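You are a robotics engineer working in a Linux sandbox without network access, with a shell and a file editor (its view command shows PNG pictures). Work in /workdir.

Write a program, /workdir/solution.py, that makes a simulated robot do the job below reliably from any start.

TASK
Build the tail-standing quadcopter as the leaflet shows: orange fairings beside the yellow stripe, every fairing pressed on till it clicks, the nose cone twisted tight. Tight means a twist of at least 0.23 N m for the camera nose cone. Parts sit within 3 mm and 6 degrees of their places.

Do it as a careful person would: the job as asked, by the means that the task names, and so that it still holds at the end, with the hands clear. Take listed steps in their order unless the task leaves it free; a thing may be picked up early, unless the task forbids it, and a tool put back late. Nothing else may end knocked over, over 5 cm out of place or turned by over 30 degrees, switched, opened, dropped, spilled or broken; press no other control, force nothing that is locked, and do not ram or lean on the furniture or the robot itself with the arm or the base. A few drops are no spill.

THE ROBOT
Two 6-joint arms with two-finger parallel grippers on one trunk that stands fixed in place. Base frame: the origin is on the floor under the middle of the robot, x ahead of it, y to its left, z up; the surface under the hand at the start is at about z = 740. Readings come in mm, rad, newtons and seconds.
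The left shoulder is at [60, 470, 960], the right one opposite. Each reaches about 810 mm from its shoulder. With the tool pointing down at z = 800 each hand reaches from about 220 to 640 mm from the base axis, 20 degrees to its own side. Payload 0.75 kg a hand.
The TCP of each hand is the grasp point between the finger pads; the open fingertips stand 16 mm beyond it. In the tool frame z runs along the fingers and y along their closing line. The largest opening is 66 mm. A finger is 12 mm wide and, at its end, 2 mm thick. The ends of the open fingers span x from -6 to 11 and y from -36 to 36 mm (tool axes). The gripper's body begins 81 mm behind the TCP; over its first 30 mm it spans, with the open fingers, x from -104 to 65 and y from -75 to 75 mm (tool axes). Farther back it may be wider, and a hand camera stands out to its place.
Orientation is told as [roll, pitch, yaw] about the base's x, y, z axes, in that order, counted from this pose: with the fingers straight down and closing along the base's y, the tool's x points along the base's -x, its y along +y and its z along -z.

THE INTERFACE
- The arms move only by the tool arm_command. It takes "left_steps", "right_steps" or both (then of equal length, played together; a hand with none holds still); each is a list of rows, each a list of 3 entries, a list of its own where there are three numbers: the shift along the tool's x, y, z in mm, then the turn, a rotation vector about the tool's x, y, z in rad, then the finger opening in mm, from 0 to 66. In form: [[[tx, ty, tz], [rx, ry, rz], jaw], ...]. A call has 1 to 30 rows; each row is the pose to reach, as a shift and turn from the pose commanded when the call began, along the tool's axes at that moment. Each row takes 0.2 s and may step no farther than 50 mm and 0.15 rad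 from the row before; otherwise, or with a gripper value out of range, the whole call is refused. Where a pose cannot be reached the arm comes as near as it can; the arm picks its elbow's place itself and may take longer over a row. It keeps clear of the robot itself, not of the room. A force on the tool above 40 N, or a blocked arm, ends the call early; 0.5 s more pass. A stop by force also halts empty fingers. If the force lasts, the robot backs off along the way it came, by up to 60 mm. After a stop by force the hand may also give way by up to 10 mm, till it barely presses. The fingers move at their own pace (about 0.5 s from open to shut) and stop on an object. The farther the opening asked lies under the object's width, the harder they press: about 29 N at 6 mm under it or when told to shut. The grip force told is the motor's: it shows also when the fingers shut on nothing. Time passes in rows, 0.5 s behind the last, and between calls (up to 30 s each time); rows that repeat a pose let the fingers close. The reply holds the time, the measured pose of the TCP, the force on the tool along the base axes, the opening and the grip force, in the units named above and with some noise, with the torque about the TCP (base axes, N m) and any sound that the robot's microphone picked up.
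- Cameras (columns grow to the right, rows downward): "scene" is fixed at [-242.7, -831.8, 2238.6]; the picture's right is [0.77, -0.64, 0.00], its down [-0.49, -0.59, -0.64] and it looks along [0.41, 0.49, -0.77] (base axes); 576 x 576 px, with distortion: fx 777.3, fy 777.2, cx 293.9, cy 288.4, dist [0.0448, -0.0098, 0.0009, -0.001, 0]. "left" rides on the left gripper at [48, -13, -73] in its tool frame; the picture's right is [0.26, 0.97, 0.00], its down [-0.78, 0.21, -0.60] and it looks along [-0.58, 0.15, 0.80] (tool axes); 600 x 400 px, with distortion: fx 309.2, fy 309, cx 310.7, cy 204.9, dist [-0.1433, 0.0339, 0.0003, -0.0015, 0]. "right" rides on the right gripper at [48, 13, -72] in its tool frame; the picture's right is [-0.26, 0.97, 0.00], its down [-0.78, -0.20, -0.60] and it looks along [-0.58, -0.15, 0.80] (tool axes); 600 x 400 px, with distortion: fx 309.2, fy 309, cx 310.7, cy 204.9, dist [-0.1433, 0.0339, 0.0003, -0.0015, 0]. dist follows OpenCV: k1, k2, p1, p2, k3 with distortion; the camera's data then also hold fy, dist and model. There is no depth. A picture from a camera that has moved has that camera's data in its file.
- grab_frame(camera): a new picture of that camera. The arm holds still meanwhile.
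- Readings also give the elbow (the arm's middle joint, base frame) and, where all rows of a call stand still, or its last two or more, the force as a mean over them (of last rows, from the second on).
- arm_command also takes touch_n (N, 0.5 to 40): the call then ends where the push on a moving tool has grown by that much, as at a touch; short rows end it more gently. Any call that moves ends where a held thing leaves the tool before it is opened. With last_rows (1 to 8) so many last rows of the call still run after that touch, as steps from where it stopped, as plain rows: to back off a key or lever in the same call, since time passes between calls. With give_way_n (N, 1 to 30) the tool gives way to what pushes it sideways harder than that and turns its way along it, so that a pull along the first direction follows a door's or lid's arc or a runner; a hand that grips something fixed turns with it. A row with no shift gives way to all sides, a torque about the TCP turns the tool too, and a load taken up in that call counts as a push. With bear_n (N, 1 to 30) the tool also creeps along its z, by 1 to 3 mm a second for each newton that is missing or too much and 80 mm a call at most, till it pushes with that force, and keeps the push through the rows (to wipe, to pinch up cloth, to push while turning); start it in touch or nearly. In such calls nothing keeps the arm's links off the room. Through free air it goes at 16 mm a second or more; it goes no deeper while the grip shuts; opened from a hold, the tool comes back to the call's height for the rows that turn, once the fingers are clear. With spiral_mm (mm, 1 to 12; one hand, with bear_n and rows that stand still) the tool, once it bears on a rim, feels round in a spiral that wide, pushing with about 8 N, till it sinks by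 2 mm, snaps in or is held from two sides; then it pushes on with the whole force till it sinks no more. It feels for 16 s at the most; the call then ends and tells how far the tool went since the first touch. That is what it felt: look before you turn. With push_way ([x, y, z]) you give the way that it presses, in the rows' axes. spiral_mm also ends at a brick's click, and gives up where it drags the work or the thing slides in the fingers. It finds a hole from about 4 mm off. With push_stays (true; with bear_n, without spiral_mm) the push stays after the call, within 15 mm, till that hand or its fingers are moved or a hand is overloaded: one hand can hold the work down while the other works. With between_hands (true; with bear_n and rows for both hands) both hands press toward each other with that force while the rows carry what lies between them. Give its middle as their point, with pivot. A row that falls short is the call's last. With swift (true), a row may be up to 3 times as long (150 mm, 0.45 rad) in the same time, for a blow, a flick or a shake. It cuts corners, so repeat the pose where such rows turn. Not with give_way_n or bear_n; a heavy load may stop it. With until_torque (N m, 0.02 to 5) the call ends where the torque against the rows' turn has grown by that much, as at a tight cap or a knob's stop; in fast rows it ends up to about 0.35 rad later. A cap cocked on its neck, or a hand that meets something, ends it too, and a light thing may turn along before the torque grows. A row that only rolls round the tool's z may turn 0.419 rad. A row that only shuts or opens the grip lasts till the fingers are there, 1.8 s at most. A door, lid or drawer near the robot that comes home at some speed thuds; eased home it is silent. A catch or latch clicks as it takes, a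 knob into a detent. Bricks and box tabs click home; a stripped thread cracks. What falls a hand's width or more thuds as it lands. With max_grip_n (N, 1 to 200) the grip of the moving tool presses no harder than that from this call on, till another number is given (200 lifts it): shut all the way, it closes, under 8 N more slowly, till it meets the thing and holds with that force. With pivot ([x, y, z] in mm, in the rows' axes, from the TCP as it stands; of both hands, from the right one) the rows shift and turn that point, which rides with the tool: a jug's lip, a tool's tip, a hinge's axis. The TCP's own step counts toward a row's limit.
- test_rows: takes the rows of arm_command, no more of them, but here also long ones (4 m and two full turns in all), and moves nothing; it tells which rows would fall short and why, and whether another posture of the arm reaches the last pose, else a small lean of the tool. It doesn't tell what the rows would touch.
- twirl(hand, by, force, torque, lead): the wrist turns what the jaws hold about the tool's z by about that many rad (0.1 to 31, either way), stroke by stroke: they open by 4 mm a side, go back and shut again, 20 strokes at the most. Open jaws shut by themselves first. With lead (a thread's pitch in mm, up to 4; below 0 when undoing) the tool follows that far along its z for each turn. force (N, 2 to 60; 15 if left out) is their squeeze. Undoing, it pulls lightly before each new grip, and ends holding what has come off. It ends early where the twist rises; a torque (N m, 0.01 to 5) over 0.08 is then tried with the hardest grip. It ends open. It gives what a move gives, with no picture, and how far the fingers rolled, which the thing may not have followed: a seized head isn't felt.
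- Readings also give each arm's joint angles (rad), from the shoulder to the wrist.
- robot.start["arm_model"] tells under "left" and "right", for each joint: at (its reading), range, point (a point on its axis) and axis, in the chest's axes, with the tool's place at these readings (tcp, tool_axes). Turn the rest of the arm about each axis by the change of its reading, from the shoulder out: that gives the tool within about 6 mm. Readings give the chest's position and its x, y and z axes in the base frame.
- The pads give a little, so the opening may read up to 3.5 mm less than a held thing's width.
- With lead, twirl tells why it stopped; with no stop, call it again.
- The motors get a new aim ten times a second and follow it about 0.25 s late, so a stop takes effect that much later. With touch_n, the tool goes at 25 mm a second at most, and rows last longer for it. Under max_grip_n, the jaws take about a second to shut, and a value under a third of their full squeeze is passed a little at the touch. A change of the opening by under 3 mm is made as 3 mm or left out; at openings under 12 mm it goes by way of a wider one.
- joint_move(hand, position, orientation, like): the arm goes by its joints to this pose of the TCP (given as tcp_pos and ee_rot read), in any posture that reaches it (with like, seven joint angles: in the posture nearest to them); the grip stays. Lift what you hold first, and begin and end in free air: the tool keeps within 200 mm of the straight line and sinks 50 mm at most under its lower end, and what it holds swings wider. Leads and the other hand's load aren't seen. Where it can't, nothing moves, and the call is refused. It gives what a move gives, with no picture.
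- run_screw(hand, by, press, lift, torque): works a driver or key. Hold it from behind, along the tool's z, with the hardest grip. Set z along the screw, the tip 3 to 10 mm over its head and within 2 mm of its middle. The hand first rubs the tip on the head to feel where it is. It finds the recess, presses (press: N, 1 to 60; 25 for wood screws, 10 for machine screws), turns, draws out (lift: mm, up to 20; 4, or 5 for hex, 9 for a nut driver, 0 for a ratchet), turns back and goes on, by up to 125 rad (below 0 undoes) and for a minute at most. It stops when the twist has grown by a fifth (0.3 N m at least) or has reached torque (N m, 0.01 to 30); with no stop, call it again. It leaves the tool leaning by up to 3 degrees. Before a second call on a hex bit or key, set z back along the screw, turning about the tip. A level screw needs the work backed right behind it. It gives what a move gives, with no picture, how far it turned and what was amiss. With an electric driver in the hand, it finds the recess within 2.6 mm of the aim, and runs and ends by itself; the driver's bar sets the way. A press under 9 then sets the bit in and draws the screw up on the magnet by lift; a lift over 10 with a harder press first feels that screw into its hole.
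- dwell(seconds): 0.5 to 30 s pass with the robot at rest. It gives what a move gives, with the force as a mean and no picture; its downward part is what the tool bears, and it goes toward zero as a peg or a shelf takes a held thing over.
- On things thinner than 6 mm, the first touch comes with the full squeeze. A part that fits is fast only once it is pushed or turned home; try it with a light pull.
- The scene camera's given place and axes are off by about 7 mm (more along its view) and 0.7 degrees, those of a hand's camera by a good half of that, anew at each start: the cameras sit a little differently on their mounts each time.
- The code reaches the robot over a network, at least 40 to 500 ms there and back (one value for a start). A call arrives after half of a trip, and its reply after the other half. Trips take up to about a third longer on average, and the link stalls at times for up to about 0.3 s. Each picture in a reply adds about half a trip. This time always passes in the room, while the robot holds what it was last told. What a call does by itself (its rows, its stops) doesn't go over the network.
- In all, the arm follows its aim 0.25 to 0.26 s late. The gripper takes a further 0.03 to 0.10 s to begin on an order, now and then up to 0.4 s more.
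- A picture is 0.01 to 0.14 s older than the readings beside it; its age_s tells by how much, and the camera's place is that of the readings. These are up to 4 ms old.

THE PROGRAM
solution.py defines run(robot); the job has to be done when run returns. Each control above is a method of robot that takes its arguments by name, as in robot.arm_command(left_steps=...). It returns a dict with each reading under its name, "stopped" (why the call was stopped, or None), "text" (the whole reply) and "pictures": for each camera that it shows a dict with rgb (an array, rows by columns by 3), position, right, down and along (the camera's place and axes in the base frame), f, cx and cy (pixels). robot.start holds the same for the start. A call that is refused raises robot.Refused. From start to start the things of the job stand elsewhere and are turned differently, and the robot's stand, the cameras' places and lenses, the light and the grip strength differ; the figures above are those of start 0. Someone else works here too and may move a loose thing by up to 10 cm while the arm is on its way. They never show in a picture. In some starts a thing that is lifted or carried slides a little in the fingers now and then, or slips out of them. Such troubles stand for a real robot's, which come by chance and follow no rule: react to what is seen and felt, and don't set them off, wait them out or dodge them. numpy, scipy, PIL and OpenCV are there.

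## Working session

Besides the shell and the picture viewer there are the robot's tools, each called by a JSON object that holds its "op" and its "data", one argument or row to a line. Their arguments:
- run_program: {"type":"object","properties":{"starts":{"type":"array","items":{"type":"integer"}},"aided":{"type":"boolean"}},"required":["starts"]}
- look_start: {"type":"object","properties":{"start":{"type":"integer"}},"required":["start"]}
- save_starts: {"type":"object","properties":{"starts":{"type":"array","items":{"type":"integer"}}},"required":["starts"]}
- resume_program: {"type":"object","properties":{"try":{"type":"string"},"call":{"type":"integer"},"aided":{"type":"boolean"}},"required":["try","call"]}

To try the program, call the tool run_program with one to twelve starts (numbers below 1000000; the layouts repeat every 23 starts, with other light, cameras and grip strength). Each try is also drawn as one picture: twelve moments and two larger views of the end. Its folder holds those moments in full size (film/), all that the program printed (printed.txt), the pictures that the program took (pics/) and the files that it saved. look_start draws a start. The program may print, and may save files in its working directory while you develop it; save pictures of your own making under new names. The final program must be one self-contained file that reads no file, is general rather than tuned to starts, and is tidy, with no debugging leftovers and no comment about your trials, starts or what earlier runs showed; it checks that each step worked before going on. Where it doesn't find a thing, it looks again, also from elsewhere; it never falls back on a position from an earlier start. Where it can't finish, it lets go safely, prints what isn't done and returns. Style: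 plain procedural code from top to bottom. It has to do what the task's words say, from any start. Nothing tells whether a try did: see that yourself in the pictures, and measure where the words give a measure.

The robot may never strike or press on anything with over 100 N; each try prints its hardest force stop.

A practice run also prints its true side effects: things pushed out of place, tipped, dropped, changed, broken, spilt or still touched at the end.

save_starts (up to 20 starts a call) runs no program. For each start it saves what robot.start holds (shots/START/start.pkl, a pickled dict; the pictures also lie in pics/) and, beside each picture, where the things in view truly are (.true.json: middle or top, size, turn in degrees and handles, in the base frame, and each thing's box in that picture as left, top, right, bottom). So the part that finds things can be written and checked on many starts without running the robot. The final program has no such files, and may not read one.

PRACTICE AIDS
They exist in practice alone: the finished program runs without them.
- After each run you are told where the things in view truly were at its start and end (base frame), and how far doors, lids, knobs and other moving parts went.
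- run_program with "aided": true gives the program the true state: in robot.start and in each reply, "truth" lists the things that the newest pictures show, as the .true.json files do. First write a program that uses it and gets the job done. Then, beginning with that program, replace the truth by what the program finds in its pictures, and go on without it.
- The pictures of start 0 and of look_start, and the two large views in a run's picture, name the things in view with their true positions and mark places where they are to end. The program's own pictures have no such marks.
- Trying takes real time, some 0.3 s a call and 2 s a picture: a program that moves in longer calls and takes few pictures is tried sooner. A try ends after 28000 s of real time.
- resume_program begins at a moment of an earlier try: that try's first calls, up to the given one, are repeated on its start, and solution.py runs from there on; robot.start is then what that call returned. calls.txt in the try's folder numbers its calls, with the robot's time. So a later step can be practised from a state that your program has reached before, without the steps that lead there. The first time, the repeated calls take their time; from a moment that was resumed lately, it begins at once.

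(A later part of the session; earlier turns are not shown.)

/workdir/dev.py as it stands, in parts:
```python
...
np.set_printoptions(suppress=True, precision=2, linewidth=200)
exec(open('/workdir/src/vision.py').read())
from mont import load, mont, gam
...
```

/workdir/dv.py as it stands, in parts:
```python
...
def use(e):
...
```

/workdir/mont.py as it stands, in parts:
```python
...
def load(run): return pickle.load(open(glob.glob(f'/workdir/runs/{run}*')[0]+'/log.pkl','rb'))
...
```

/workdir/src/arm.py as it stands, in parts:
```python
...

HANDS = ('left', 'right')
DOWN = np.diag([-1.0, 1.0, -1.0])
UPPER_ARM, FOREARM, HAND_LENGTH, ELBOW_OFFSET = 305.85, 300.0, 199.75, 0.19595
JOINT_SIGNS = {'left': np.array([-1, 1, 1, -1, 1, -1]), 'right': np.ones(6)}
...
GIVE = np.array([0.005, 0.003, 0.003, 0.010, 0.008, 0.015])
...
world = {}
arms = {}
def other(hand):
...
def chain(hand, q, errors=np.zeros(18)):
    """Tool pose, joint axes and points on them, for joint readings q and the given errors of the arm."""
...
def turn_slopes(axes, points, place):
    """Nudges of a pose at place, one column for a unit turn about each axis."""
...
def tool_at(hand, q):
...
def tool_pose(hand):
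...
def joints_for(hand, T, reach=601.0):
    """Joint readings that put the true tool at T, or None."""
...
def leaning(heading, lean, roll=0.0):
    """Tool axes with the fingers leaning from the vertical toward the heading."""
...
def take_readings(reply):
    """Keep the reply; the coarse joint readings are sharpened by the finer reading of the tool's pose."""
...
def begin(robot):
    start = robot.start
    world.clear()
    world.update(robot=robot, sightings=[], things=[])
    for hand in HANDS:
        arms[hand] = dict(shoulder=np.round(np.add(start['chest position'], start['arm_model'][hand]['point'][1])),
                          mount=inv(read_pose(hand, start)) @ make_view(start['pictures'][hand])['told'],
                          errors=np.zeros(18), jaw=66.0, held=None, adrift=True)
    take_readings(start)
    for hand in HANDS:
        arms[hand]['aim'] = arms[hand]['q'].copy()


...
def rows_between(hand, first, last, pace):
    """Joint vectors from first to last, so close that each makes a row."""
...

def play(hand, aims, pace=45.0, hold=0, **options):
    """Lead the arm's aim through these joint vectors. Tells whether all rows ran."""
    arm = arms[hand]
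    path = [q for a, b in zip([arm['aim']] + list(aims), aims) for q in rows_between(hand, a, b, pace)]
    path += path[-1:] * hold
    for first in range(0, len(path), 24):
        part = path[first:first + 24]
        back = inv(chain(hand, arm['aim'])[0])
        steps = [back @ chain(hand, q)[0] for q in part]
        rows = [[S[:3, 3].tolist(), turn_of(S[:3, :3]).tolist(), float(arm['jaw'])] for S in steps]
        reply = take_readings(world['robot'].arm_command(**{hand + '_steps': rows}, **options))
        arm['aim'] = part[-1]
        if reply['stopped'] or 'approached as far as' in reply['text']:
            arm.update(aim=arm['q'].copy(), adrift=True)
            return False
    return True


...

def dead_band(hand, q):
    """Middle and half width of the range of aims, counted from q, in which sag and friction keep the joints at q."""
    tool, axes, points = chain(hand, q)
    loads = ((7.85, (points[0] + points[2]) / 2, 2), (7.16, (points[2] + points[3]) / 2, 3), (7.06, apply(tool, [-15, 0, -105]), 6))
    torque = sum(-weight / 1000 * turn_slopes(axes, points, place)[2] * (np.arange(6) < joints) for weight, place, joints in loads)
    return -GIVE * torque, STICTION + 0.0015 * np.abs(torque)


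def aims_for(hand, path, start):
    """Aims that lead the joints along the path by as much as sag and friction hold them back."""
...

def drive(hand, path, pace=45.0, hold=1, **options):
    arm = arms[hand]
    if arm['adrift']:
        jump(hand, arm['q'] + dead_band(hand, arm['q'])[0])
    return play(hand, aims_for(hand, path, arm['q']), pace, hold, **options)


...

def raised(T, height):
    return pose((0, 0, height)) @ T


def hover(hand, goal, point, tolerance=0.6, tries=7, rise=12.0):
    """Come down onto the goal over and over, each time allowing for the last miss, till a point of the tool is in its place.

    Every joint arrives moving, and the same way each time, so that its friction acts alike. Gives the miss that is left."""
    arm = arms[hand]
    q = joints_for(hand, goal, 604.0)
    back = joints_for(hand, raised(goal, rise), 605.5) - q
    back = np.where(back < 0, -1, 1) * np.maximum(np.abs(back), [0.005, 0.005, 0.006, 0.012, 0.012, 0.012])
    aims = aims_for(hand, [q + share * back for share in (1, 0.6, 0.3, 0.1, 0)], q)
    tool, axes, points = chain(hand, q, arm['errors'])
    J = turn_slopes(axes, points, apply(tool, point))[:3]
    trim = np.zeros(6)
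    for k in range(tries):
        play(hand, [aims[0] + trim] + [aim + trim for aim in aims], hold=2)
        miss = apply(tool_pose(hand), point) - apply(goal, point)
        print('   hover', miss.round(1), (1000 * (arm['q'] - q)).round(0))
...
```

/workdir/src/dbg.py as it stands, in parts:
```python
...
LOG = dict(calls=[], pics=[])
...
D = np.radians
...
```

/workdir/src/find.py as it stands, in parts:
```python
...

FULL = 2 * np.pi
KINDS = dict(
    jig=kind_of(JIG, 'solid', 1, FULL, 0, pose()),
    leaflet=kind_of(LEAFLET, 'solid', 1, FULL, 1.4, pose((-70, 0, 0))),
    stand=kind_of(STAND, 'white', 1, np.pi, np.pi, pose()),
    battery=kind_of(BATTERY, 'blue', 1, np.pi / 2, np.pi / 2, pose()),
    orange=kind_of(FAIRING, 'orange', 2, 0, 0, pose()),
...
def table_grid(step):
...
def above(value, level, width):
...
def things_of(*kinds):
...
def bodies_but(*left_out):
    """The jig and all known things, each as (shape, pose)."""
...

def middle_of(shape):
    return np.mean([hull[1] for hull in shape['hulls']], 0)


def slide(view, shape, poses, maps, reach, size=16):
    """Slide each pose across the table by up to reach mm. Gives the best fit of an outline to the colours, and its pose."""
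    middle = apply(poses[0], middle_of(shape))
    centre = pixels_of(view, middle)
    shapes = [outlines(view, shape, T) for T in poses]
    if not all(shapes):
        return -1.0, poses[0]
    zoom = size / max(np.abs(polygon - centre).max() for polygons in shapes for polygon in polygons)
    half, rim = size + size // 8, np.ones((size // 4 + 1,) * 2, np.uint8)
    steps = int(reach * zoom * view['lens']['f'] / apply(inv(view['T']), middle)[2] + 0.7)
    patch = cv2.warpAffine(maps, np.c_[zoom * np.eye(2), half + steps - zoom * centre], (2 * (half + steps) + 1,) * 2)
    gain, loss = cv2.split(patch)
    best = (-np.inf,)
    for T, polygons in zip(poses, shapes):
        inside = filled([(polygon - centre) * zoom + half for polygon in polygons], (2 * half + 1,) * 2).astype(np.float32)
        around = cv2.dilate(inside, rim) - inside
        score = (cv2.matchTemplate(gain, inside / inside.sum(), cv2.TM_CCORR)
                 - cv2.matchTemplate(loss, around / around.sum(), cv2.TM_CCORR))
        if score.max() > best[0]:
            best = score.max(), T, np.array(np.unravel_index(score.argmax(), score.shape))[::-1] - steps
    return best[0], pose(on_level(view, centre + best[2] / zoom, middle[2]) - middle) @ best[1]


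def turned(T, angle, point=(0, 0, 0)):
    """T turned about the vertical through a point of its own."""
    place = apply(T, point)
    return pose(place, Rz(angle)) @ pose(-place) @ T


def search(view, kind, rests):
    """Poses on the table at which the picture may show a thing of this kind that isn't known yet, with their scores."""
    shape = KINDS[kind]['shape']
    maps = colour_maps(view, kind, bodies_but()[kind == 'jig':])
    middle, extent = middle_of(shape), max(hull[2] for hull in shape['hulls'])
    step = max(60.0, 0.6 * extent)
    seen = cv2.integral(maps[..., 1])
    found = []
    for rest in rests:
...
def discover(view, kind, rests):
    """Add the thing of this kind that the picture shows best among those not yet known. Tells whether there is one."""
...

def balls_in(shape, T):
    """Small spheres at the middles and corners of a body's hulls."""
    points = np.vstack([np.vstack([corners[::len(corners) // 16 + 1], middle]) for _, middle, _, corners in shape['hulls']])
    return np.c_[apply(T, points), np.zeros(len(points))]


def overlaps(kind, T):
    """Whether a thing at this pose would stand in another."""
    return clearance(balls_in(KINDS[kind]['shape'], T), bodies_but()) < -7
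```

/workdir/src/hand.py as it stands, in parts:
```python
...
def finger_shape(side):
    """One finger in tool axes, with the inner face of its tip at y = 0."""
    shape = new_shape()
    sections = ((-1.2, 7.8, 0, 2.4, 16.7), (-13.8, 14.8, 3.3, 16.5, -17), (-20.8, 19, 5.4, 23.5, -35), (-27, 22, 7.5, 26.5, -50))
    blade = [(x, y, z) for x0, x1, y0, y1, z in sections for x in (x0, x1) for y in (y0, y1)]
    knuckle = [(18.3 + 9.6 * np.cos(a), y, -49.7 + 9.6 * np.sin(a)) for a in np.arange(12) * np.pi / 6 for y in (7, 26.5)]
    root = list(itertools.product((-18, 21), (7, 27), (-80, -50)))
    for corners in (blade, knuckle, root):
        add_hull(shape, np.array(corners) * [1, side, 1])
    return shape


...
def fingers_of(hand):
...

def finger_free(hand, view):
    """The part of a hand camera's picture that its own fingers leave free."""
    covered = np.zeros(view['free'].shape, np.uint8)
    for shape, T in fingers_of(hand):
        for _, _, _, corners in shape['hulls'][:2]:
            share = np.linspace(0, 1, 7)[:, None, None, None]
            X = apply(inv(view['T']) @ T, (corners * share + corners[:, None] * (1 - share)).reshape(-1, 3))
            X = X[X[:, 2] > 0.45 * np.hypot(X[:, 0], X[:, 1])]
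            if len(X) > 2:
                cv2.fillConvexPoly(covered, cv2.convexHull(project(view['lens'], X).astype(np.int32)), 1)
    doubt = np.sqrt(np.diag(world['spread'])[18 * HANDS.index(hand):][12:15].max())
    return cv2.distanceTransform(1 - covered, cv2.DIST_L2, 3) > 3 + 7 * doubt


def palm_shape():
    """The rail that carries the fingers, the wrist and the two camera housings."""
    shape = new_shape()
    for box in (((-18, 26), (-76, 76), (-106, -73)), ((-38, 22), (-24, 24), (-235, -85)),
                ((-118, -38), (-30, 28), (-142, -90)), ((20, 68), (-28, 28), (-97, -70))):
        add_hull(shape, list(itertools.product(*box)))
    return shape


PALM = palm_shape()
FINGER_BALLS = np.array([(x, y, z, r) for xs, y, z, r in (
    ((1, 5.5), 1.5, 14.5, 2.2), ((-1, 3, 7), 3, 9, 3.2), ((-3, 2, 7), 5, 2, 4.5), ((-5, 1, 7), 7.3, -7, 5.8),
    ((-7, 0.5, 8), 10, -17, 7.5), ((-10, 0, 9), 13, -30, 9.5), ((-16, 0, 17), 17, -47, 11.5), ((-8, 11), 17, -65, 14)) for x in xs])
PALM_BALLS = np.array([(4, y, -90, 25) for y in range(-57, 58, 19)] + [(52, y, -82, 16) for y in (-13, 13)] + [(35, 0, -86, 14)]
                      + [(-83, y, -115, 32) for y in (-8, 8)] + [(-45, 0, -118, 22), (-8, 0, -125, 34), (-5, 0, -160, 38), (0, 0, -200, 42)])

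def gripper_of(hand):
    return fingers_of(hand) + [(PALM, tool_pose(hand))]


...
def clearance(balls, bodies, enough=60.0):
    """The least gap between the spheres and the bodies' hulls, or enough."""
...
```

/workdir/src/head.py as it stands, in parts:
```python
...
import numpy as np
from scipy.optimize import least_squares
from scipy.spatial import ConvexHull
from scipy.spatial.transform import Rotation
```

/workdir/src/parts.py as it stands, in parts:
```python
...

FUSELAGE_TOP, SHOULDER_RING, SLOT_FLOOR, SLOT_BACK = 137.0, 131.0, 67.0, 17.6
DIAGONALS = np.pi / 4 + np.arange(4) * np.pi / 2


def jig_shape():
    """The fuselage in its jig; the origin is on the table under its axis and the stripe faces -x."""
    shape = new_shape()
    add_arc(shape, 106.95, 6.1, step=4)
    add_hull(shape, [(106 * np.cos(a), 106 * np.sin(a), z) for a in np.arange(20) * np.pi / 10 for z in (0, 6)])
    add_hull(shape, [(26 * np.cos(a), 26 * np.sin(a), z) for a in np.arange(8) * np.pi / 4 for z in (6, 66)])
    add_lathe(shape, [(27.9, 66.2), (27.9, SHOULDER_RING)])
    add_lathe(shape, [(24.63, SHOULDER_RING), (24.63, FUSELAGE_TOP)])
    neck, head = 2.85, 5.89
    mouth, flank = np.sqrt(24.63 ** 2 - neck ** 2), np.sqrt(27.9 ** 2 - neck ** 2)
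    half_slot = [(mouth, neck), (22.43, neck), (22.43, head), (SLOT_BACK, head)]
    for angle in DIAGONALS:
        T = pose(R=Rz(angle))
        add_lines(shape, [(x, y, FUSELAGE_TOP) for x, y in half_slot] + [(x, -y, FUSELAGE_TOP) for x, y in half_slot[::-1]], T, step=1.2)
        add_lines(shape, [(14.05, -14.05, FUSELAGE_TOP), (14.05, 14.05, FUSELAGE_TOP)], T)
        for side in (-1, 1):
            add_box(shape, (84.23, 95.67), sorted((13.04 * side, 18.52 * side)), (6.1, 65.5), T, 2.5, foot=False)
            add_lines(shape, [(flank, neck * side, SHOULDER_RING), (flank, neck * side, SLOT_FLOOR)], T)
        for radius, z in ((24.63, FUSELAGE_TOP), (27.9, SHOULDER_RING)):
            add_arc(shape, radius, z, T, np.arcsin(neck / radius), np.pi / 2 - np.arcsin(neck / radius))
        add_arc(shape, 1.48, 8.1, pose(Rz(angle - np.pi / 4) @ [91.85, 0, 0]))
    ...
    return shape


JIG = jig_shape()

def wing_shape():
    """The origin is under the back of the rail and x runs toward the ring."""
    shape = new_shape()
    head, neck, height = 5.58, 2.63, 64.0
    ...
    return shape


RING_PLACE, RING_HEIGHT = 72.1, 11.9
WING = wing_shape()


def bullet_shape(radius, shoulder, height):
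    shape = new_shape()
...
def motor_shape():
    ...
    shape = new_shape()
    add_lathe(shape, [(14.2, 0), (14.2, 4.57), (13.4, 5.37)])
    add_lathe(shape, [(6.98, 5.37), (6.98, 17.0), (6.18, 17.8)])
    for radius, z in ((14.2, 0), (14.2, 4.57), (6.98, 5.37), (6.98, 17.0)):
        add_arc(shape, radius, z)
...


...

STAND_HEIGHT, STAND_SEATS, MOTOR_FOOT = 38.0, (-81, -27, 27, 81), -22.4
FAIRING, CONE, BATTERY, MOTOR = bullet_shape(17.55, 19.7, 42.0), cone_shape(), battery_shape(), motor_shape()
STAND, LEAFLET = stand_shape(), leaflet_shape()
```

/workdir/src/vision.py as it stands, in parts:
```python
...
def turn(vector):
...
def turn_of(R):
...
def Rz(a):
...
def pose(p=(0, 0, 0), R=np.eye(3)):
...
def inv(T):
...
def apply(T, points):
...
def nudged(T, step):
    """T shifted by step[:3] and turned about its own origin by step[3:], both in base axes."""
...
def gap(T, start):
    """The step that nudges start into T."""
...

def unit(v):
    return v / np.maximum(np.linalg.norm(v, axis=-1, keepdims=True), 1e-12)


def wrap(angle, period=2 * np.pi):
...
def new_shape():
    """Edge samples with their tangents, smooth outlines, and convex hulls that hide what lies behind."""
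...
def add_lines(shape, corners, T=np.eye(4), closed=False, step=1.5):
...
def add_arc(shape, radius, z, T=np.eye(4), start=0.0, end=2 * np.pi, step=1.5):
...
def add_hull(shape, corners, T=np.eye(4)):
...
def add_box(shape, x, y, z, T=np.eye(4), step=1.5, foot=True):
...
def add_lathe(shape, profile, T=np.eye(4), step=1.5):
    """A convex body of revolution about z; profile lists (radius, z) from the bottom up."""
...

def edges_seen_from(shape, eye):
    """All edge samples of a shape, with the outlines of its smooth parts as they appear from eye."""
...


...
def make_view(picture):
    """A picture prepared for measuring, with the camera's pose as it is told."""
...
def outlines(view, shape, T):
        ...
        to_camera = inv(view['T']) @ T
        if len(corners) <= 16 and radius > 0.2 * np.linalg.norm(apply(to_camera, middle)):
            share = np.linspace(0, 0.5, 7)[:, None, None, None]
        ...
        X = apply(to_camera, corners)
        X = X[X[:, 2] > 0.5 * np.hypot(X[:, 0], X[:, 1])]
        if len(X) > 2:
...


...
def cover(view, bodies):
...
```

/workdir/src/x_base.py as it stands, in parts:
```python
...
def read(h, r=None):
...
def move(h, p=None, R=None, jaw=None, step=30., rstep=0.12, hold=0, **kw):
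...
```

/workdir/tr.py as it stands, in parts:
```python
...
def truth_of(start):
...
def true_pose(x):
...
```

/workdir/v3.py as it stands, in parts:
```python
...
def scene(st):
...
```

```bash
cd /workdir
python3 - <<'E'
s=open('/workdir/src/parts.py').read()
a=s.index('def jig_shape'); b=s.index('def wing_shape')
s=s[:a]+'''def fuselage_shape():
    """The origin is on the table under its axis and the stripe faces -x."""
    shape = new_shape()
    add_hull(shape, [(26 * np.cos(a), 26 * np.sin(a), z) for a in np.arange(8) * np.pi / 4 for z in (6, 66)])
    add_lathe(shape, [(27.9, 66.2), (27.9, SHOULDER_RING)])
    add_lathe(shape, [(24.63, SHOULDER_RING), (24.63, FUSELAGE_TOP)])
    neck, head = 2.85, 5.89
    mouth, flank = np.sqrt(24.63 ** 2 - neck ** 2), np.sqrt(27.9 ** 2 - neck ** 2)
    half_slot = [(mouth, neck), (22.43, neck), (22.43, head), (17.6, head)]
    for angle in DIAGONALS:
        T = pose(R=Rz(angle))
        add_lines(shape, [(x, y, FUSELAGE_TOP) for x, y in half_slot] + [(x, -y, FUSELAGE_TOP) for x, y in half_slot[::-1]], T, step=1.2)
        add_lines(shape, [(14.05, -14.05, FUSELAGE_TOP), (14.05, 14.05, FUSELAGE_TOP)], T)
        for side in (-1, 1):
            add_lines(shape, [(flank, neck * side, SHOULDER_RING), (flank, neck * side, SLOT_FLOOR + 1)], T)
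        for radius, z in ((24.63, FUSELAGE_TOP), (27.9, SHOULDER_RING)):
            add_arc(shape, radius, z, T, np.arcsin(neck / radius), np.pi / 2 - np.arcsin(neck / radius))
    add_lines(shape, [(-27.44, y, z) for y, z in ((-6.44, 71.1), (6.44, 71.1), (6.44, 126.6), (-6.44, 126.6))], closed=True)
    return shape


def jig_shape():
    """The fuselage with the plate and the posts around it."""
    shape = fuselage_shape()
    add_arc(shape, 106.95, 6.1, step=4)
    add_hull(shape, [(106 * np.cos(a), 106 * np.sin(a), z) for a in np.arange(20) * np.pi / 10 for z in (0, 6)])
    for angle in DIAGONALS:
        for side in (-1, 1):
            add_box(shape, (84.23, 95.67), sorted((13.04 * side, 18.52 * side)), (6.1, 65.5), pose(R=Rz(angle)), 2.5, foot=False)
        add_arc(shape, 1.48, 8.1, pose(Rz(angle - np.pi / 4) @ [91.85, 0, 0]))
    return shape


'''+s[b:]
s=s.replace("FUSELAGE_TOP, SHOULDER_RING, SLOT_FLOOR, SLOT_BACK = 137.0, 131.0, 67.0, 17.6\n","FUSELAGE_TOP, SHOULDER_RING, SLOT_FLOOR, BAY_FLOOR, RAIL_PLACE = 137.0, 131.0, 66.0, 81.0, 17.88\nRING_PLACE, RING_HEIGHT, FLANGE_TOP, MOTOR_FOOT = 72.1, 11.9, 5.37, -22.4\nSTAND_HEIGHT, STAND_SEATS = 38.0, (-81, -27, 27, 81)\n")
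s=s.replace("RING_PLACE, RING_HEIGHT = 72.1, 11.9\nWING = wing_shape()\n\n\n","")
s=s.replace("STAND_HEIGHT, STAND_SEATS, MOTOR_FOOT = 38.0, (-81, -27, 27, 81), -22.4\n","FUSELAGE, JIG, WING = fuselage_shape(), jig_shape(), wing_shape()\n")
s=s.replace("(13.4, 5.37)])","(13.4, FLANGE_TOP)])").replace("[(6.98, 5.37), (6.98, 17.0), (6.18","[(6.98, FLANGE_TOP), (6.98, 17.0), (6.18").replace("(6.98, 5.37), (6.98, 17.0)):","(6.98, FLANGE_TOP), (6.98, 17.0)):")
open('/workdir/src/parts.py','w').write(s)

s=open('/workdir/src/hand.py').read()
a=s.index('def finger_free'); b=s.index('def palm_shape')
s=s[:a]+'''def finger_free(hand, view):
    """The part of a hand camera's picture that its own fingers leave free."""
    doubt = np.sqrt(np.diag(world['spread'])[18 * HANDS.index(hand):][12:15].max())
    return cv2.distanceTransform(1 - cover(view, fingers_of(hand)), cv2.DIST_L2, 3) > 3 + 7 * doubt


'''+s[s.index('FINGER_BALLS'):]
s=s.replace("""    root = list(itertools.product((-18, 21), (7, 27), (-80, -50)))
    for corners in (blade, knuckle, root):""","""    for corners in (blade, knuckle):""")
a=s.index('def gripper_of')
s=s[:a]+'''# The room that is wanted around each sphere of the two fingers, the palm and the arm.
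MARGINS = np.repeat([6.0, 15.0, 30.0], [2 * len(FINGER_BALLS), len(PALM_BALLS), 12])
TRUNK = new_shape()
add_hull(TRUNK, list(itertools.product((-300, 200), (-700, 700), (600, 845))))


def balls_of(hand, q, width):
    """Spheres (x, y, z, radius) that cover the gripper and the arm."""
    tool, _, points = chain(hand, q, arms[hand]['errors'])
    finger = FINGER_BALLS + [0, width / 2, 0, 0]
    balls = np.vstack([finger, finger * [1, -1, 1, 1], PALM_BALLS])
    balls[:, :3] = apply(tool, balls[:, :3])
    share = np.linspace(0.15, 1, 6)[:, None]
    links = [np.c_[points[a] + share * (points[b] - points[a]), np.full(6, radius)] for a, b, radius in ((3, 2, 42), (2, 1, 60))]
    return np.vstack([balls] + links)


def balls_in(shape, T):
    """Points at the middles and corners of a body's hulls, as spheres without size."""
    points = np.vstack([np.vstack([corners[::len(corners) // 24 + 1], middle]) for _, middle, _, corners in shape['hulls']])
    return np.c_[apply(T, points), np.zeros(len(points))]


def solids_of(bodies):
    """The planes, middles and radii of the bodies' hulls, in the base frame."""
    hulls = [(planes @ inv(T), apply(T, middle), radius) for shape, T in bodies for planes, middle, radius, _ in shape['hulls']]
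    planes, middles, radii = zip(*hulls)
    return planes, np.array(middles), np.array(radii)


def gaps(balls, solids, enough=30.0):
    """How far each sphere is from the nearest solid, or enough."""
    planes, middles, radii = solids
    least = np.full(len(balls), enough)
    for k in np.flatnonzero((cdist(balls[:, :3], middles) - balls[:, 3:] - radii < enough).any(0)):
        least = np.minimum(least, (balls[:, :3] @ planes[k][:, :3].T + planes[k][:, 3]).max(1) - balls[:, 3])
    return least
'''
open('/workdir/src/hand.py','w').write(s)
s=open('/workdir/src/head.py').read().replace("from scipy.optimize import least_squares\n","").replace("from scipy.spatial.transform","from scipy.spatial.distance import cdist\nfrom scipy.spatial.transform")
open('/workdir/src/head.py','w').write(s)
s=open('/workdir/src/vision.py').read()
s=s.replace("""        if len(corners) <= 16 and radius > 0.2""","""        if len(corners) <= 24 and radius > 0.15""").replace("X = X[X[:, 2] > 0.5 * np.hypot","X = X[X[:, 2] > 0.45 * np.hypot")
s=s.replace('''def unit(v):''','''def raised(T, height):
    return pose((0, 0, height)) @ T


def turned(T, angle, point=(0, 0, 0)):
    """T turned about the vertical through a point of its own."""
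    place = apply(T, point)
    return pose(place, Rz(angle)) @ pose(-place) @ T


def bearing(vector):
    return np.arctan2(vector[1], vector[0])


def levelled(T):
    return pose(T[:3, 3], Rz(bearing(T[:3, 0])))


def unit(v):''')
s=s.replace('''def edges_seen_from(''','''def middle_of(shape):
    return np.mean([hull[1] for hull in shape['hulls']], 0)


def edges_seen_from(''')
open('/workdir/src/vision.py','w').write(s)

s=open('/workdir/src/arm.py').read()
a=s.index('def play('); b=s.index('def dead_band')
s=s[:a]+'''def play(hand, aims, pace=45.0, hold=0):
    """Lead the arm's aim through these joint vectors. Tells whether all rows ran."""
    arm = arms[hand]
    if arm['adrift']:
        settle(hand)
    path = [q for a, b in zip([arm['aim']] + list(aims), aims) for q in rows_between(hand, a, b, pace)]
    path += path[-1:] * hold
    world['heard'] = ''
    for first in range(0, len(path), 28):
        part = path[first:first + 28]
        back = inv(chain(hand, arm['aim'])[0])
        steps = [back @ chain(hand, q)[0] for q in part]
        rows = [[S[:3, 3].tolist(), turn_of(S[:3, :3]).tolist(), float(arm['jaw'])] for S in steps]
        reply = take_readings(world['robot'].arm_command(**{hand + '_steps': rows}))
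        world['heard'] += reply['text'].partition('heard')[2]
        arm['aim'] = part[-1]
        if reply['stopped'] or 'approached as far as' in reply['text']:
            arm.update(aim=arm['q'] + dead_band(hand, arm['q'])[0], adrift=True)
            return False
    return True


def settle(hand):
    """Make the arm's aim known again after a call that ended early: a move by the joints sets it outright."""
    arm, robot = arms[hand], world['robot']
    arm.update(aim=arm['q'] + dead_band(hand, arm['q'])[0], adrift=False)
    T = chain(hand, arm['aim'])[0]
    try:
        take_readings(robot.joint_move(hand=hand, position=T[:3, 3].tolist(),
                                       orientation=Rotation.from_matrix(T[:3, :3] @ DOWN).as_euler('xyz').tolist(),
                                       like=np.insert(arm['aim'] * JOINT_SIGNS[hand], 2, 0).tolist()))
    except robot.Refused:
        arm['aim'] = arm['q'].copy()


'''+s[b:]
a=s.index('def drive(')
s=s[:a]+'''def drive(hand, path, pace=45.0, hold=1):
    return play(hand, aims_for(hand, path, arms[hand]['q']), pace, hold)


def within_reach(hand, T, reach=602.0):
    """T, drawn level toward the shoulder as far as the arm's length demands."""
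    wrist = T[:3, 3] - HAND_LENGTH * T[:3, 2] - arms[hand]['shoulder'] - arms[hand]['errors'][6:9]
    excess = np.hypot(*wrist[:2]) - np.sqrt(max(reach ** 2 - wrist[2] ** 2, 0))
    return pose(-max(excess, 0) * unit(wrist * [1, 1, 0])) @ T


def straight(hand, first, last, step=12.0):
    """Joint vectors along the straight way between two tool poses, or None where part of it is out of reach."""
    way = gap(last, first)
    count = int(max(np.linalg.norm(way[:3]) / step, np.linalg.norm(way[3:]) / 0.1)) + 1
    path = [joints_for(hand, within_reach(hand, nudged(first, way * k / count), 603.5), 604.0) for k in range(1, count + 1)]
    return None if any(q is None for q in path) else path


def glide(hand, goal, step=12.0, hold=1):
    path = straight(hand, tool_pose(hand), goal, step)
    return path is not None and drive(hand, path, hold=hold)


def hover(hand, goal, point, tolerance, tries, rise=10.0):
    """Come down onto the goal over and over, each time allowing for the last miss, till a point of the tool is in its place.

    Every joint arrives moving, and the same way each time, so that its friction acts alike. Tells whether it came near."""
    arm = arms[hand]
    q, over = joints_for(hand, goal, 604.0), joints_for(hand, within_reach(hand, raised(goal, rise), 604.0), 604.5)
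    if q is None or over is None:
        return False
    back = np.where(over < q, -1, 1) * np.maximum(np.abs(over - q), [0.005, 0.005, 0.006, 0.012, 0.012, 0.012])
    aims = aims_for(hand, [q + share * back for share in (1, 0.6, 0.3, 0.1, 0)], q)
    tool, axes, points = chain(hand, q, arm['errors'])
    J = turn_slopes(axes, points, apply(tool, point))[:3]
    trim = np.zeros(6)
    for k in range(tries):
        if not play(hand, [aim + trim for aim in aims[:1] + aims], hold=2):
            return False
        miss = apply(tool_pose(hand), point) - apply(goal, point)
        if np.hypot(*miss[:2]) < tolerance * (1 + 0.1 * k) and abs(miss[2]) < 1.2:
            break
        trim -= 0.7 * J.T @ np.linalg.solve(J @ J.T + 30.0 ** 2 * np.eye(3), np.clip(miss, -3, 3))
    note('hover', k + 1, miss)
    return np.linalg.norm(miss) < 4


def lower(hand, depth, step=2.0):
    """Go on straight down from where the tool is, keeping the lead that the joints have."""
    arm = arms[hand]
    start = tool_pose(hand)
    path = straight(hand, start, raised(start, -depth), step)
    return path is not None and play(hand, [q + arm['aim'] - arm['q'] for q in path], hold=1)


def bear(hand, force, point, base, rows=3):
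    """Push down on a point of the tool with a force in N, by leading the aim beyond base as far as the joints give."""
    arm = arms[hand]
    tool, axes, points = chain(hand, arm['q'])
    aim = base - GIVE * turn_slopes(axes, points, apply(tool, point))[2] * force / 1000
    return play(hand, [arm['aim'] + (aim - arm['aim']) * (k + 1) / rows for k in range(rows)], hold=2)


def set_jaw(hand, opening):
    arms[hand]['jaw'] = opening
    return play(hand, [arms[hand]['aim']], hold=3)
'''
s=s.replace("world.update(robot=robot, sightings=[], things=[])","world.update(robot=robot, sightings=[], things=[], jig=pose((0, 0, TABLE_HEIGHT)), first_jig=pose((0, 0, TABLE_HEIGHT)))")
s=s.replace("HANDS = ('left', 'right')\n","HANDS = ('left', 'right')\nTABLE_HEIGHT = 740.0\n")
open('/workdir/src/arm.py','w').write(s)
E
cat > src/plan.py <<'E'


# ---------------------------------------------------------------- where parts go, and how a hand gets them there

TIP = np.array([3.3, 0, 13])
LOOK_BACK = 95.0


def grip_of(points, width, opening, foot):
    """points are where the fingertips may take it, width is what the jaws then read, and foot is its leading point."""
    return dict(points=np.array(points, float), width=width, opening=opening, foot=np.array(foot, float))


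GRIPS = dict(
    wing=grip_of([(24, 0, 26), (20, 0, 37)], 11.4, 32, (2.1, 0, 0)),
    motor=grip_of([(0, 0, 13)], 12.3, 28, (0, 0, MOTOR_FOOT)),
    orange=grip_of([(0, 0, 13)], 33.6, 47, (0, 0, 0)),
    white=grip_of([(0, 0, 13)], 33.6, 47, (0, 0, 0)),
    battery=grip_of([(0, 0, 58)], 26.8, 44, (0, 0, 0)),
    cone=grip_of([(0, 0, 20)], 54.5, 66, (0, 0, 0)))
# For each sort of seat, in mm above a part's place there: where its foot meets the rim, how far down it must
# come to be surely in, and how far down it must be led before it may be let go.
SEATS = dict(slot=(71, 67, 52), ring=(22.4, 18, 1), stand=(22.4, 18, 1), cap=(FLANGE_TOP, 2.8, 0), bay=(56, 52, 25), nose=(6, 4.4, 3),
             table=(0, 0, 0))


def thing_at(*seat):
    return next((thing for thing in world['things'] if thing['seat'] == seat), None)


def seat_pose(seat):
    """Where a part ends in a seat."""
    sort, k = seat
    if sort == 'table':
        return pose((k[0], k[1], world['jig'][2, 3]), Rz(k[2]))
    if sort == 'stand':
        return things_of('stand')[0]['T'] @ pose((STAND_SEATS[k], 0, STAND_HEIGHT))
    if sort == 'ring':
        return levelled(thing_at('slot', k)['T'] @ pose((RING_PLACE, 0, RING_HEIGHT)))
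    if sort == 'cap':
        return levelled(thing_at('ring', k)['T'])
    if sort == 'slot':
        return world['fuselage'] @ pose(R=Rz(DIAGONALS[k])) @ pose((RAIL_PLACE, 0, SLOT_FLOOR))
    if sort == 'bay':
        return world['fuselage'] @ pose((0, 0, BAY_FLOOR), Rz(DIAGONALS[0]))
    return world['fuselage'] @ pose((0, 0, SHOULDER_RING), Rz(QUARTER_TURN))


def grasps_of(kind):
    """Tool poses in the frame of an upright part. Turns after which the part looks the same are left out."""
    headings = dict(wing=(0, np.pi), cone=np.arange(24) * np.pi / 12).get(kind, (0,))
    leans = np.radians((0, 10, 20, 30, 38, 45, 51, 56, 61, 66) if kind == 'wing' else (12, 24, 33, 40, 46, 51, 56, 62))
    axes = [leaning(heading, lean) for heading in headings for lean in leans]
    return [pose(point - R @ TIP, R) for point in GRIPS[kind]['points'] for R in axes]


def spins_of(kind):
    period = KINDS[kind]['period'] or np.pi / 18
    return np.arange(0, FULL - 0.01, period)


def backed(T, distance):
    return T @ pose((0, 0, -distance))


def strain(q):
    """How awkward a posture is: nearly stretched, with a straight wrist, or much twisted."""
    beyond = np.maximum([0.75 - q[2], 0.55 - q[4], q[4] - 1.9, abs(q[3]) - 1.1, abs(q[5]) - 1.5], 0)
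    return ((beyond / [0.22, 0.22, 0.2, 1.0, 1.0]) ** 2).sum()


def crowding(hand, q, opening, solids):
    """How tight the room around the hand is; endless where it might touch."""
    balls = balls_of(hand, q, opening)
    room = np.minimum(gaps(balls, solids), balls[:, 2] - balls[:, 3] - world['jig'][2, 3] + 0.2 * MARGINS) / MARGINS
    fingers = 2 * len(FINGER_BALLS)
    lack = np.maximum([1 - room[:fingers].min(), 1 - room[fingers:].min()], 0)
    return np.inf if lack.max() > 0.75 else 4 * (lack ** 2).sum()


def station_cost(hand, tool, rise, opening, solids, limit=np.inf):
    """The cost of working at a tool pose that the hand reaches along its fingers or from rise mm above."""
    q = joints_for(hand, tool, 602.0)
    over = None if q is None else joints_for(hand, raised(tool, rise), 602.5)
    if over is None:
        return np.inf
    cost = max(strain(q), strain(over)) + 0.7 * (1 + tool[2, 2])
    for distance in (0, 25, 55, LOOK_BACK):
        q = joints_for(hand, backed(tool, distance), 602.0) if cost < limit else None
        if q is None:
            return np.inf
        cost += crowding(hand, q, opening, solids) * (1 if distance == 0 else 0.3)
    return cost


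def best_station(hand, kind, T, grasp, rise, solids):
    """Cost of the best way to have a part at T in this grasp, and the turn of the part about its axis that it takes."""
    best = np.inf, 0.0
    outward = bearing(T[:3, 3] - arms[hand]['shoulder'])
    heading = bearing((T @ grasp)[:3, 1]) - np.pi / 2
    for spin in sorted(spins_of(kind), key=lambda spin: abs(wrap(heading + spin - outward))):
        if KINDS[kind]['period'] or abs(wrap(heading + spin - outward)) < 1.7:
            cost = station_cost(hand, T @ pose(R=Rz(spin)) @ grasp, rise, GRIPS[kind]['opening'], solids, best[0])
            best = min(best, (cost, spin))
    return best


def stations(kind, T, seat, solids, holds):
    """For each hold (hand, number of the grasp) that will do at a part's pose in a seat: the cost and the part's turn."""
    rim, _, free = SEATS[seat[0]]
    grasps = grasps_of(kind)
    found = {hold: best_station(hold[0], kind, raised(T, free), grasps[hold[1]], rim - free + 10, solids) for hold in holds}
    return {hold: entry for hold, entry in found.items() if entry[0] < np.inf}


def surroundings(*left_out):
    return solids_of(bodies_but(*left_out) + [(TRUNK, pose())])


def stopovers(thing, solids):
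    """Free seats in which a part may wait for another grasp."""
    kind = thing['kind']
    if kind == 'motor':
        seats = [('ring', k) for k in range(4)] + [('stand', k) for k in range(4) if things_of('stand')]
        return [seat for seat in seats if not thing_at(*seat)]
    yaws = np.arange(12) * np.pi / 6 if KINDS[kind]['period'] else [0.0]
    seats = [('table', (x, y, yaw)) for x in (300, 350, 400, 470) for y in range(-300, 301, 60) for yaw in yaws]
    return [seat for seat in seats if gaps(balls_in(KINDS[kind]['shape'], seat_pose(seat)), solids).min() > 22]


def cheapest(options, count):
    """The cheapest few holds of each hand."""
    ranked = sorted(options, key=options.get)
    return [hold for hand in HANDS for hold in [hold for hold in ranked if hold[0] == hand][:count]]


def plan_move(things, seat):
    """The next move that brings one of the things toward the seat: straight there, or to a stopover first."""
    kind = things[0]['kind']
    holds = list(itertools.product(HANDS, range(len(grasps_of(kind)))))
    placing = stations(kind, seat_pose(seat), seat, surroundings(), holds)
    picking = [stations(kind, thing['T'], thing['seat'] or ('table',), surroundings(thing), holds) for thing in things]
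    moves = [(cost + placing[hold][0] + thing['misses'], thing, hold, spin, seat, placing[hold][1])
             for thing, options in zip(things, picking) for hold, (cost, spin) in options.items() if hold in placing]
    best = min(moves, key=lambda move: move[0], default=(np.inf,))
    thing, options = min(zip(things, picking), key=lambda pair: min(pair[1].values(), default=(np.inf,))[0] + pair[0]['misses'])
    if options and placing and best[0] > min(options.values())[0] + min(placing.values())[0] + thing['misses'] + 2.5:
        solids = surroundings(thing)
        first, last = cheapest(options, 3), cheapest(placing, 3)
        for stop in stopovers(thing, solids):
            onward = stations(kind, seat_pose(stop), stop, solids, last) if stop != seat else {}
            rest = min((cost + placing[hold][0] for hold, (cost, _) in onward.items()), default=np.inf) + thing['misses'] + 2.5
            if rest + min(options.values())[0] < best[0]:
                for hold, (cost, spin) in stations(kind, seat_pose(stop), stop, solids, first).items():
                    best = min(best, (options[hold][0] + cost + rest, thing, hold, options[hold][1], stop, spin), key=lambda move: move[0])
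    if best[0] == np.inf:
        return None
    cost, thing, (hand, number), spin, stop, seat_spin = best
    return dict(cost=cost, thing=thing, hand=hand, grasp=grasps_of(kind)[number], spin=spin, seat=stop, seat_spin=seat_spin)


# ---------------------------------------------------------------- travelling

def moving_balls(hand, q):
    """Spheres for the arm and for what it holds."""
    arm = arms[hand]
    balls = balls_of(hand, q, max(arm['jaw'], arm['width']))
    held = arm['held']
    return np.vstack([balls, balls_in(KINDS[held['kind']]['shape'], tool_at(hand, q) @ held['grip'])]) if held else balls


def ascent(hand, q, floor):
    """Joint vectors that lead up from q till the hand and its load are above the floor."""
    balls, T = moving_balls(hand, q), tool_at(hand, q)
    height = floor - (balls[:, 2] - balls[:, 3]).min()
    return straight(hand, T, within_reach(hand, raised(T, height), 600.0), 25.0) if height > 3 else []


def travel(hand, goal):
    """Go up, across and down to a joint vector, no higher than is needed to pass over everything."""
    arm, table = arms[hand], world['jig'][2, 3]
    solids = surroundings(arm['held'])
    apart = balls_of(other(hand), arms[other(hand)]['q'], 66)
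    best = 0.0, None
    for floor in (100, 165, 220, 290):
        up, down = ascent(hand, arm['q'], table + floor), ascent(hand, goal, table + floor)
        if up is None or down is None:
            continue
        first, last = ([arm['q']] + up)[-1], ([goal] + down)[-1]
        across = np.linspace(first, last, int(np.abs(last - first).max() / 0.04) + 2)
        room = min([30.0] + [5 * gaps(moving_balls(hand, q), solids).min() for q in up + down])
        for k, q in enumerate(across):
            balls = moving_balls(hand, q)
            spare = min(gaps(balls, solids).min(), (balls[:, 2] - balls[:, 3]).min() - table - 70,
                        (cdist(balls[:, :3], apart[:, :3]) - balls[:, 3:] - apart[:, 3]).min())
            room = min(room, spare * (2 if k in (0, len(across) - 1) else 1))
        if room > best[0]:
            best = room, up + [first, last] + down[::-1] + [goal]
        if room > 20:
            break
    note('travel', floor, best[0])
    return best[1] is not None and drive(hand, best[1], 35.0 if arm['held'] else 45.0)


def rest_posture(hand, eye):
    """A posture beside the table in which the arm hides least of it from the eye."""
    rays = unit(table_grid(50) - eye)

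    def shade(q):
        balls = balls_of(hand, q, 66)
        return (np.linalg.norm(np.cross(rays[:, None], balls[:, :3] - eye), axis=2) < balls[:, 3] + 15).any(1).sum() + abs(q[0])

    side = np.sign(arms[hand]['shoulder'][1])
    return min((np.array([side * swing, tilt, 2.15, 0, 1.3, 0]) for swing in (0.3, 0.6, 0.9, 1.2) for tilt in (-0.75, -0.45)), key=shade)


def park(hand):
    return np.abs(arms[hand]['q'] - arms[hand]['rest']).max() < 0.1 or travel(hand, arms[hand]['rest'])
E
python3 - <<'E'
s=open('/workdir/src/find.py').read()
a=s.index('def middle_of'); b=s.index('def slide('); s=s[:a]+s[b:]
a=s.index('def turned('); b=s.index('def search('); s=s[:a]+s[b:]
a=s.index('def balls_in'); b=s.index('def overlaps('); s=s[:a]+s[b:]
s=s.replace("return clearance(balls_in(KINDS[kind]['shape'], T), bodies_but()) < -7","return gaps(balls_in(KINDS[kind]['shape'], T), solids_of(bodies_but())).min() < -7")
s=s.replace("FULL = 2 * np.pi\n","FULL, QUARTER_TURN = 2 * np.pi, np.pi / 2\n")
open('/workdir/src/find.py','w').write(s)
E
cat >> src/dbg.py <<'E'
def note(*a):
    LOG.setdefault('notes', []).append((getattr(world.get('robot'), 'n', 0), a))
E
cat > p1.py <<'E'
from tr import *
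NM={'wing':'wing','camera nose cone':'cone','blue battery':'battery','white fairing':'white','orange fairing':'orange','motor stand':'stand','wing motor':'motor'}
use(load('020_start24')[0])
LEAF={1:(714,100,16),3:(705,-46,3),5:(717,168,-4),7:(715,92,6),10:(687,197,2),12:(655,120,5),14:(703,69,15),17:(682,64,15),20:(766,169,3),21:(711,227,-13)}
def layout(n):
    world['things']=[]
    for x in truth_of(n):
        if x['name']=='striped fuselage': world['jig']=world['fuselage']=true_pose(x)
        elif x['name'] in NM: world['things'].append(dict(kind=NM[x['name']],T=true_pose(x),seat=('stand',0) if 'motor'==NM[x['name']] else None,misses=0))
    for t in things_of('motor'): t['seat']=('stand',min(range(4),key=lambda k:np.linalg.norm(seat_pose(('stand',k))[:3,3]-t['T'][:3,3])))
    if n in LEAF: world['things'].append(dict(kind='leaflet',T=pose((*LEAF[n][:2],740),Rz(D(LEAF[n][2]))),seat=None,misses=0))
JOBS=[('wing',('slot',k)) for k in (3,1,0,2)]+[('motor',('ring',k)) for k in (0,3,1,2)]+[('white',('cap',0)),('white',('cap',3)),('orange',('cap',1)),('orange',('cap',2)),('battery',('bay',0)),('cone',('nose',0))]
if __name__=='__main__':
  for n in map(int,sys.argv[1:]):
    layout(n); out=[]; t0=time.time()
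    for kind,seat in JOBS:
        s=''
        for k in range(4):
            T=[t for t in things_of(kind) if not t.get('done')]
            m=plan_move(T,seat) if T else None
            if m is None: s+='FAIL'; 
            t=m['thing'] if m else (T[0] if T else dict(kind=kind)); t['seat']=m['seat'] if m else seat; t['T']=seat_pose(t['seat'])
            if m: s+='%s%.0f:%.1f '%(m['hand'][0],np.degrees(np.arccos(-m['grasp'][2,2])),m['cost'])
            if not T: world['things'].append(t)
            if t['seat']==seat: t['done']=1; break
            if t['seat'][0]=='table': t['seat']=None
        out.append(kind[0]+str(seat[1])+' '+s.strip())
    print(n,'%.0fs'%(time.time()-t0),'|'.join(out),flush=True)
E
python3 p1.py 0 3
```

```text
0 9s w3 l38:1.9|w1 l0:2.6 l20:0.1|w0 l0:2.8 r38:0.3|w2 l10:4.5 r20:0.1|m0 l56:4.0|m3 r62:2.1|m1 r40:2.6|m2 r12:0.0|w0 r12:2.9 l40:0.4|w3 r40:0.4|o1 r40:0.7|o2 r12:0.0|b0 r33:0.2|c0 r33:0.2
3 7s w3 l61:2.0|w1 l0:3.0 l38:0.5|w0 l0:2.6 r20:0.1|w2 l0:2.5 r10:0.0|m0 FAIL|m3 r12:0.7|m1 r12:0.0|m2 r12:0.0|w0 r12:5.1 l56:2.5|w3 r12:1.2|o1 r12:0.0|o2 r12:0.0|b0 r24:0.1|c0 r33:0.3
```

```bash
cd /workdir && cat > p2.py <<'E'
from v3 import *
use(load('020_start24')[0]); out={}
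for n in range(23):
    s=pickle.load(open(f'shots/{n}/start.pkl','rb')); v=make_view(s['pictures']['scene']); v['camera']='scene'
    world['jig']=pose((525,-100 if n in(3,17) else 0,740)); world['things']=[]
    if discover(v,'leaflet',KINDS['leaflet']['rests']):
        T=world['things'][0]['T']; out[n]=(int(T[0,3]),int(T[1,3]),int(np.degrees(bearing(T[:3,0]))))
print(out)
E
python3 p2.py; grep -h leaflet runs/020*/printed.txt | head -3
```

```text
{0: (682, 56, -2), 1: (720, 82, 15), 2: (764, 35, 3), 3: (693, -52, 2), 4: (689, 181, 11), 5: (721, 150, -3), 6: (680, 215, -9), 7: (702, 87, 6), 8: (660, 130, 11), 9: (739, 98, 9), 10: (681, 183, 0), 11: (691, 130, 17), 12: (670, 114, 4), 13: (744, 263, -6), 14: (689, 93, 15), 15: (688, 98, -1), 16: (660, 181, -4), 17: (677, 65, 14), 18: (647, 80, 1), 19: (690, 48, 14), 20: (766, 166, 2), 21: (702, 219, -11), 22: (739, 230, 12)}
```

```bash
cd /workdir && python3 - <<'E'
s=open('p1.py').read()
a=s.index('LEAF='); b=s.index('def layout')
s=s[:a]+"LEAF={0:(682,56,-2),2:(764,35,3),4:(689,181,11),6:(680,215,-9),8:(660,130,11),9:(739,98,9),11:(691,130,17),13:(744,263,-6),15:(688,98,-1),16:(660,181,-4),18:(647,80,1),19:(690,48,14),22:(739,230,12),1:(714,100,16),3:(705,-46,3),5:(717,168,-4),7:(715,92,6),10:(687,197,2),12:(655,120,5),14:(703,69,15),17:(682,64,15),20:(766,169,3),21:(711,227,-13)}\n"+s[b:]
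open('p1.py','w').write(s)
E
(python3 p1.py 0 1 2 3 4 5 6 7 8 9 10 11 > /tmp/a.txt &  python3 p1.py 12 13 14 15 16 17 18 19 20 21 22 > /tmp/b.txt; wait); cat /tmp/a.txt /tmp/b.txt
```

```text
0 6s w3 l38:1.9|w1 l0:2.6 l20:0.1|w0 l0:2.8 r38:0.3|w2 l10:4.5 r20:0.1|m0 l56:4.0|m3 r62:2.1|m1 r40:2.6|m2 r12:0.0|w0 r12:2.9 l40:0.4|w3 r40:0.4|o1 r40:0.7|o2 r12:0.0|b0 r33:0.2|c0 r33:0.2
1 5s w3 l38:0.6|w1 l20:0.9|w0 l0:2.8 r38:0.3|w2 l10:2.6 r20:0.1|m0 l56:1.5|m3 r56:2.2|m1 l33:0.2|m2 r12:0.0|w0 r12:3.1 l40:0.6|w3 r40:0.4|o1 r40:0.6|o2 r12:0.0|b0 r33:0.2|c0 r56:2.6
2 5s w3 l38:0.3|w1 l20:2.0|w0 l0:2.8 r38:0.3|w2 l20:4.9 r20:0.1|m0 l56:1.6|m3 r40:2.1|m1 l46:0.5|m2 r12:0.0|w0 r12:3.1 l40:0.6|w3 r40:0.9|o1 r40:0.7|o2 FAIL|b0 r33:0.2|c0 r33:0.2
3 6s w3 l61:2.0|w1 l0:3.0 l38:0.5|w0 l0:2.6 r20:0.1|w2 l0:2.5 r10:0.0|m0 FAIL|m3 r12:0.7|m1 r12:0.0|m2 r12:0.0|w0 r12:5.1 l56:2.5|w3 r12:1.2|o1 r12:0.0|o2 r12:0.0|b0 r24:0.1|c0 r33:0.3
4 5s w3 l38:1.3|w1 l20:2.1|w0 l0:2.8 r38:0.3|w2 l0:2.6 r20:0.1|m0 l56:1.7|m3 r56:2.2|m1 r40:2.5|m2 r12:0.0|w0 r12:2.9 l40:0.4|w3 r40:0.4|o1 r40:0.6|o2 r12:0.0|b0 r33:0.2|c0 r40:0.3
5 5s w3 l38:0.7|w1 l20:2.1|w0 l0:2.8 r38:0.3|w2 l20:2.7 r20:0.1|m0 l56:1.3|m3 r56:2.3|m1 r40:2.5|m2 r12:0.0|w0 r12:2.9 l40:0.4|w3 r40:0.4|o1 r46:0.5|o2 r12:0.0|b0 r33:0.2|c0 r33:0.2
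12 5s w3 l38:1.9|w1 l20:1.3|w0 l0:2.8 r38:0.3|w2 l0:2.6 r20:0.1|m0 l62:2.4|m3 r56:2.2|m1 r40:2.5|m2 r12:0.0|w0 r12:2.9 l40:0.4|w3 r40:0.4|o1 r46:0.6|o2 r12:0.0|b0 r33:0.2|c0 FAILTraceback (most recent call last):
  File "/workdir/p1.py", line 15, in <module>
    layout(n); out=[]; t0=time.time()
    ~~~~~~^^^
  File "/workdir/p1.py", line 10, in layout
    for t in things_of('motor'): t['seat']=('stand',min(range(4),key=lambda k:np.linalg.norm(seat_pose(('stand',k))[:3,3]-t['T'][:3,3])))
                                                    ~~~^^^^^^^^^^^^^^^^^^^^^^^^^^^^^^^^^^^^^^^^^^^^^^^^^^^^^^^^^^^^^^^^^^^^^^^^^^^^^^^^^
  File "/workdir/p1.py", line 10, in <lambda>
    for t in things_of('motor'): t['seat']=('stand',min(range(4),key=lambda k:np.linalg.norm(seat_pose(('stand',k))[:3,3]-t['T'][:3,3])))
                                                                                             ~~~~~~~~~^^^^^^^^^^^^^
  File "plan.py", line 37, in seat_pose
    for u in range(int(np.ceil(ur[0]/grid)*grid),int(ur[1]),grid):
               ^^^^^^^^^^^^^^^^^^^^^
IndexError: list index out of range
Traceback (most recent call last):
  File "/workdir/p1.py", line 15, in <module>
    layout(n); out=[]; t0=time.time()
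    ~~~~~~^^^
  File "/workdir/p1.py", line 10, in layout
    for t in things_of('motor'): t['seat']=('stand',min(range(4),key=lambda k:np.linalg.norm(seat_pose(('stand',k))[:3,3]-t['T'][:3,3])))
                                                    ~~~^^^^^^^^^^^^^^^^^^^^^^^^^^^^^^^^^^^^^^^^^^^^^^^^^^^^^^^^^^^^^^^^^^^^^^^^^^^^^^^^^
  File "/workdir/p1.py", line 10, in <lambda>
    for t in things_of('motor'): t['seat']=('stand',min(range(4),key=lambda k:np.linalg.norm(seat_pose(('stand',k))[:3,3]-t['T'][:3,3])))
                                                                                             ~~~~~~~~~^^^^^^^^^^^^^
  File "plan.py", line 37, in seat_pose
    for u in range(int(np.ceil(ur[0]/grid)*grid),int(ur[1]),grid):
               ^^^^^^^^^^^^^^^^^^^^^
IndexError: list index out of range
```

```bash
cd /workdir && python3 - <<'E'
s=open('p1.py').read()
s=s.replace("""    for t in things_of('motor'): t['seat']=('stand',min(range(4),key=lambda k:np.linalg.norm(seat_pose(('stand',k))[:3,3]-t['T'][:3,3])))
""","""    M=[t['T'][:3,3] for t in things_of('motor')]; world['things']=[t for t in world['things'] if t['kind']!='motor']
    if not things_of('stand'):
        print('nostand',n,len(M))
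        world['things'].append(dict(kind='stand',T=pose(np.mean(M,0)-[0,0,38],Rz(bearing(M[0]-M[-1]))) if len(M)>1 else pose((400,-240,740),Rz(1.5)),seat=None,misses=0))
    for k in range(4): world['things'].append(dict(kind='motor',T=seat_pose(('stand',k)),seat=('stand',k),misses=0))
""").replace("if m is None: s+='FAIL'; ","if m is None: s+='FAIL' if T else 'none'").replace("if not T: world['things'].append(t)","if not T: world['things'].append(t); t['misses']=0")
s=s.replace("out.append(kind[0]+str(seat[1])+' '+s.strip())","out.append(kind[0]+str(seat[1])+' '+s.strip()) if (m is None or s.count(':')>1 and kind not in('wing','white') or s.count(':')>2 or max(float(x.split(':')[1]) for x in s.split())>(3.6 if s.count(':')>1 else 1.9) or 'all' in os.environ.get('V','')) else 0")
open('p1.py','w').write(s)
E
(python3 p1.py 6 7 8 9 10 11 12 13 > /tmp/a.txt &  python3 p1.py 14 15 16 17 18 19 20 21 22 > /tmp/b.txt; wait); cat /tmp/a.txt /tmp/b.txt
```

```text
nostand 6 4
6 4s m3 r62:2.3|b0 FAIL
7 5s m3 r62:2.0|m1 r40:2.4
8 8s m3 r56:2.1|m1 r40:2.4|c0 r40:3.4 r33:0.3
9 5s m3 r40:2.2
10 7s m0 r12:5.1 l62:2.6|m3 r56:2.3|m1 r40:2.7
11 6s m0 l51:3.6|m3 r56:2.0|m1 r40:2.1
12 5s m0 l56:2.3|m3 r56:2.2|m1 r40:2.5|c0 FAIL
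nostand 13 4
13 6s w1 l20:2.2|m0 r12:5.1 l62:2.6|m3 r56:2.0|m1 r40:2.3
14 4s m3 r40:2.5|m1 r40:2.7
nostand 15 4
15 5s m3 r56:2.3|m1 r40:2.5|w3 FAIL|o2 FAIL
16 5s m1 r40:2.2|c0 FAIL
17 5s w3 l61:2.0|m0 FAIL|w0 r12:5.1 l56:2.5|w3 FAIL
18 5s w1 l20:2.1|c0 FAIL
19 7s m0 r12:5.1 l62:2.6|m1 r40:2.3
20 6s m0 r12:5.1 l62:2.6|m3 r62:2.1|m1 r40:2.4|b0 r46:3.0
21 5s m1 r40:2.4|b0 FAIL
nostand 22 4
22 13s w1 l20:2.2|m0 r12:5.1 l62:2.6|m1 r40:2.2|b0 r62:6.7 r33:0.2|c0 r46:3.6 l33:0.4
```

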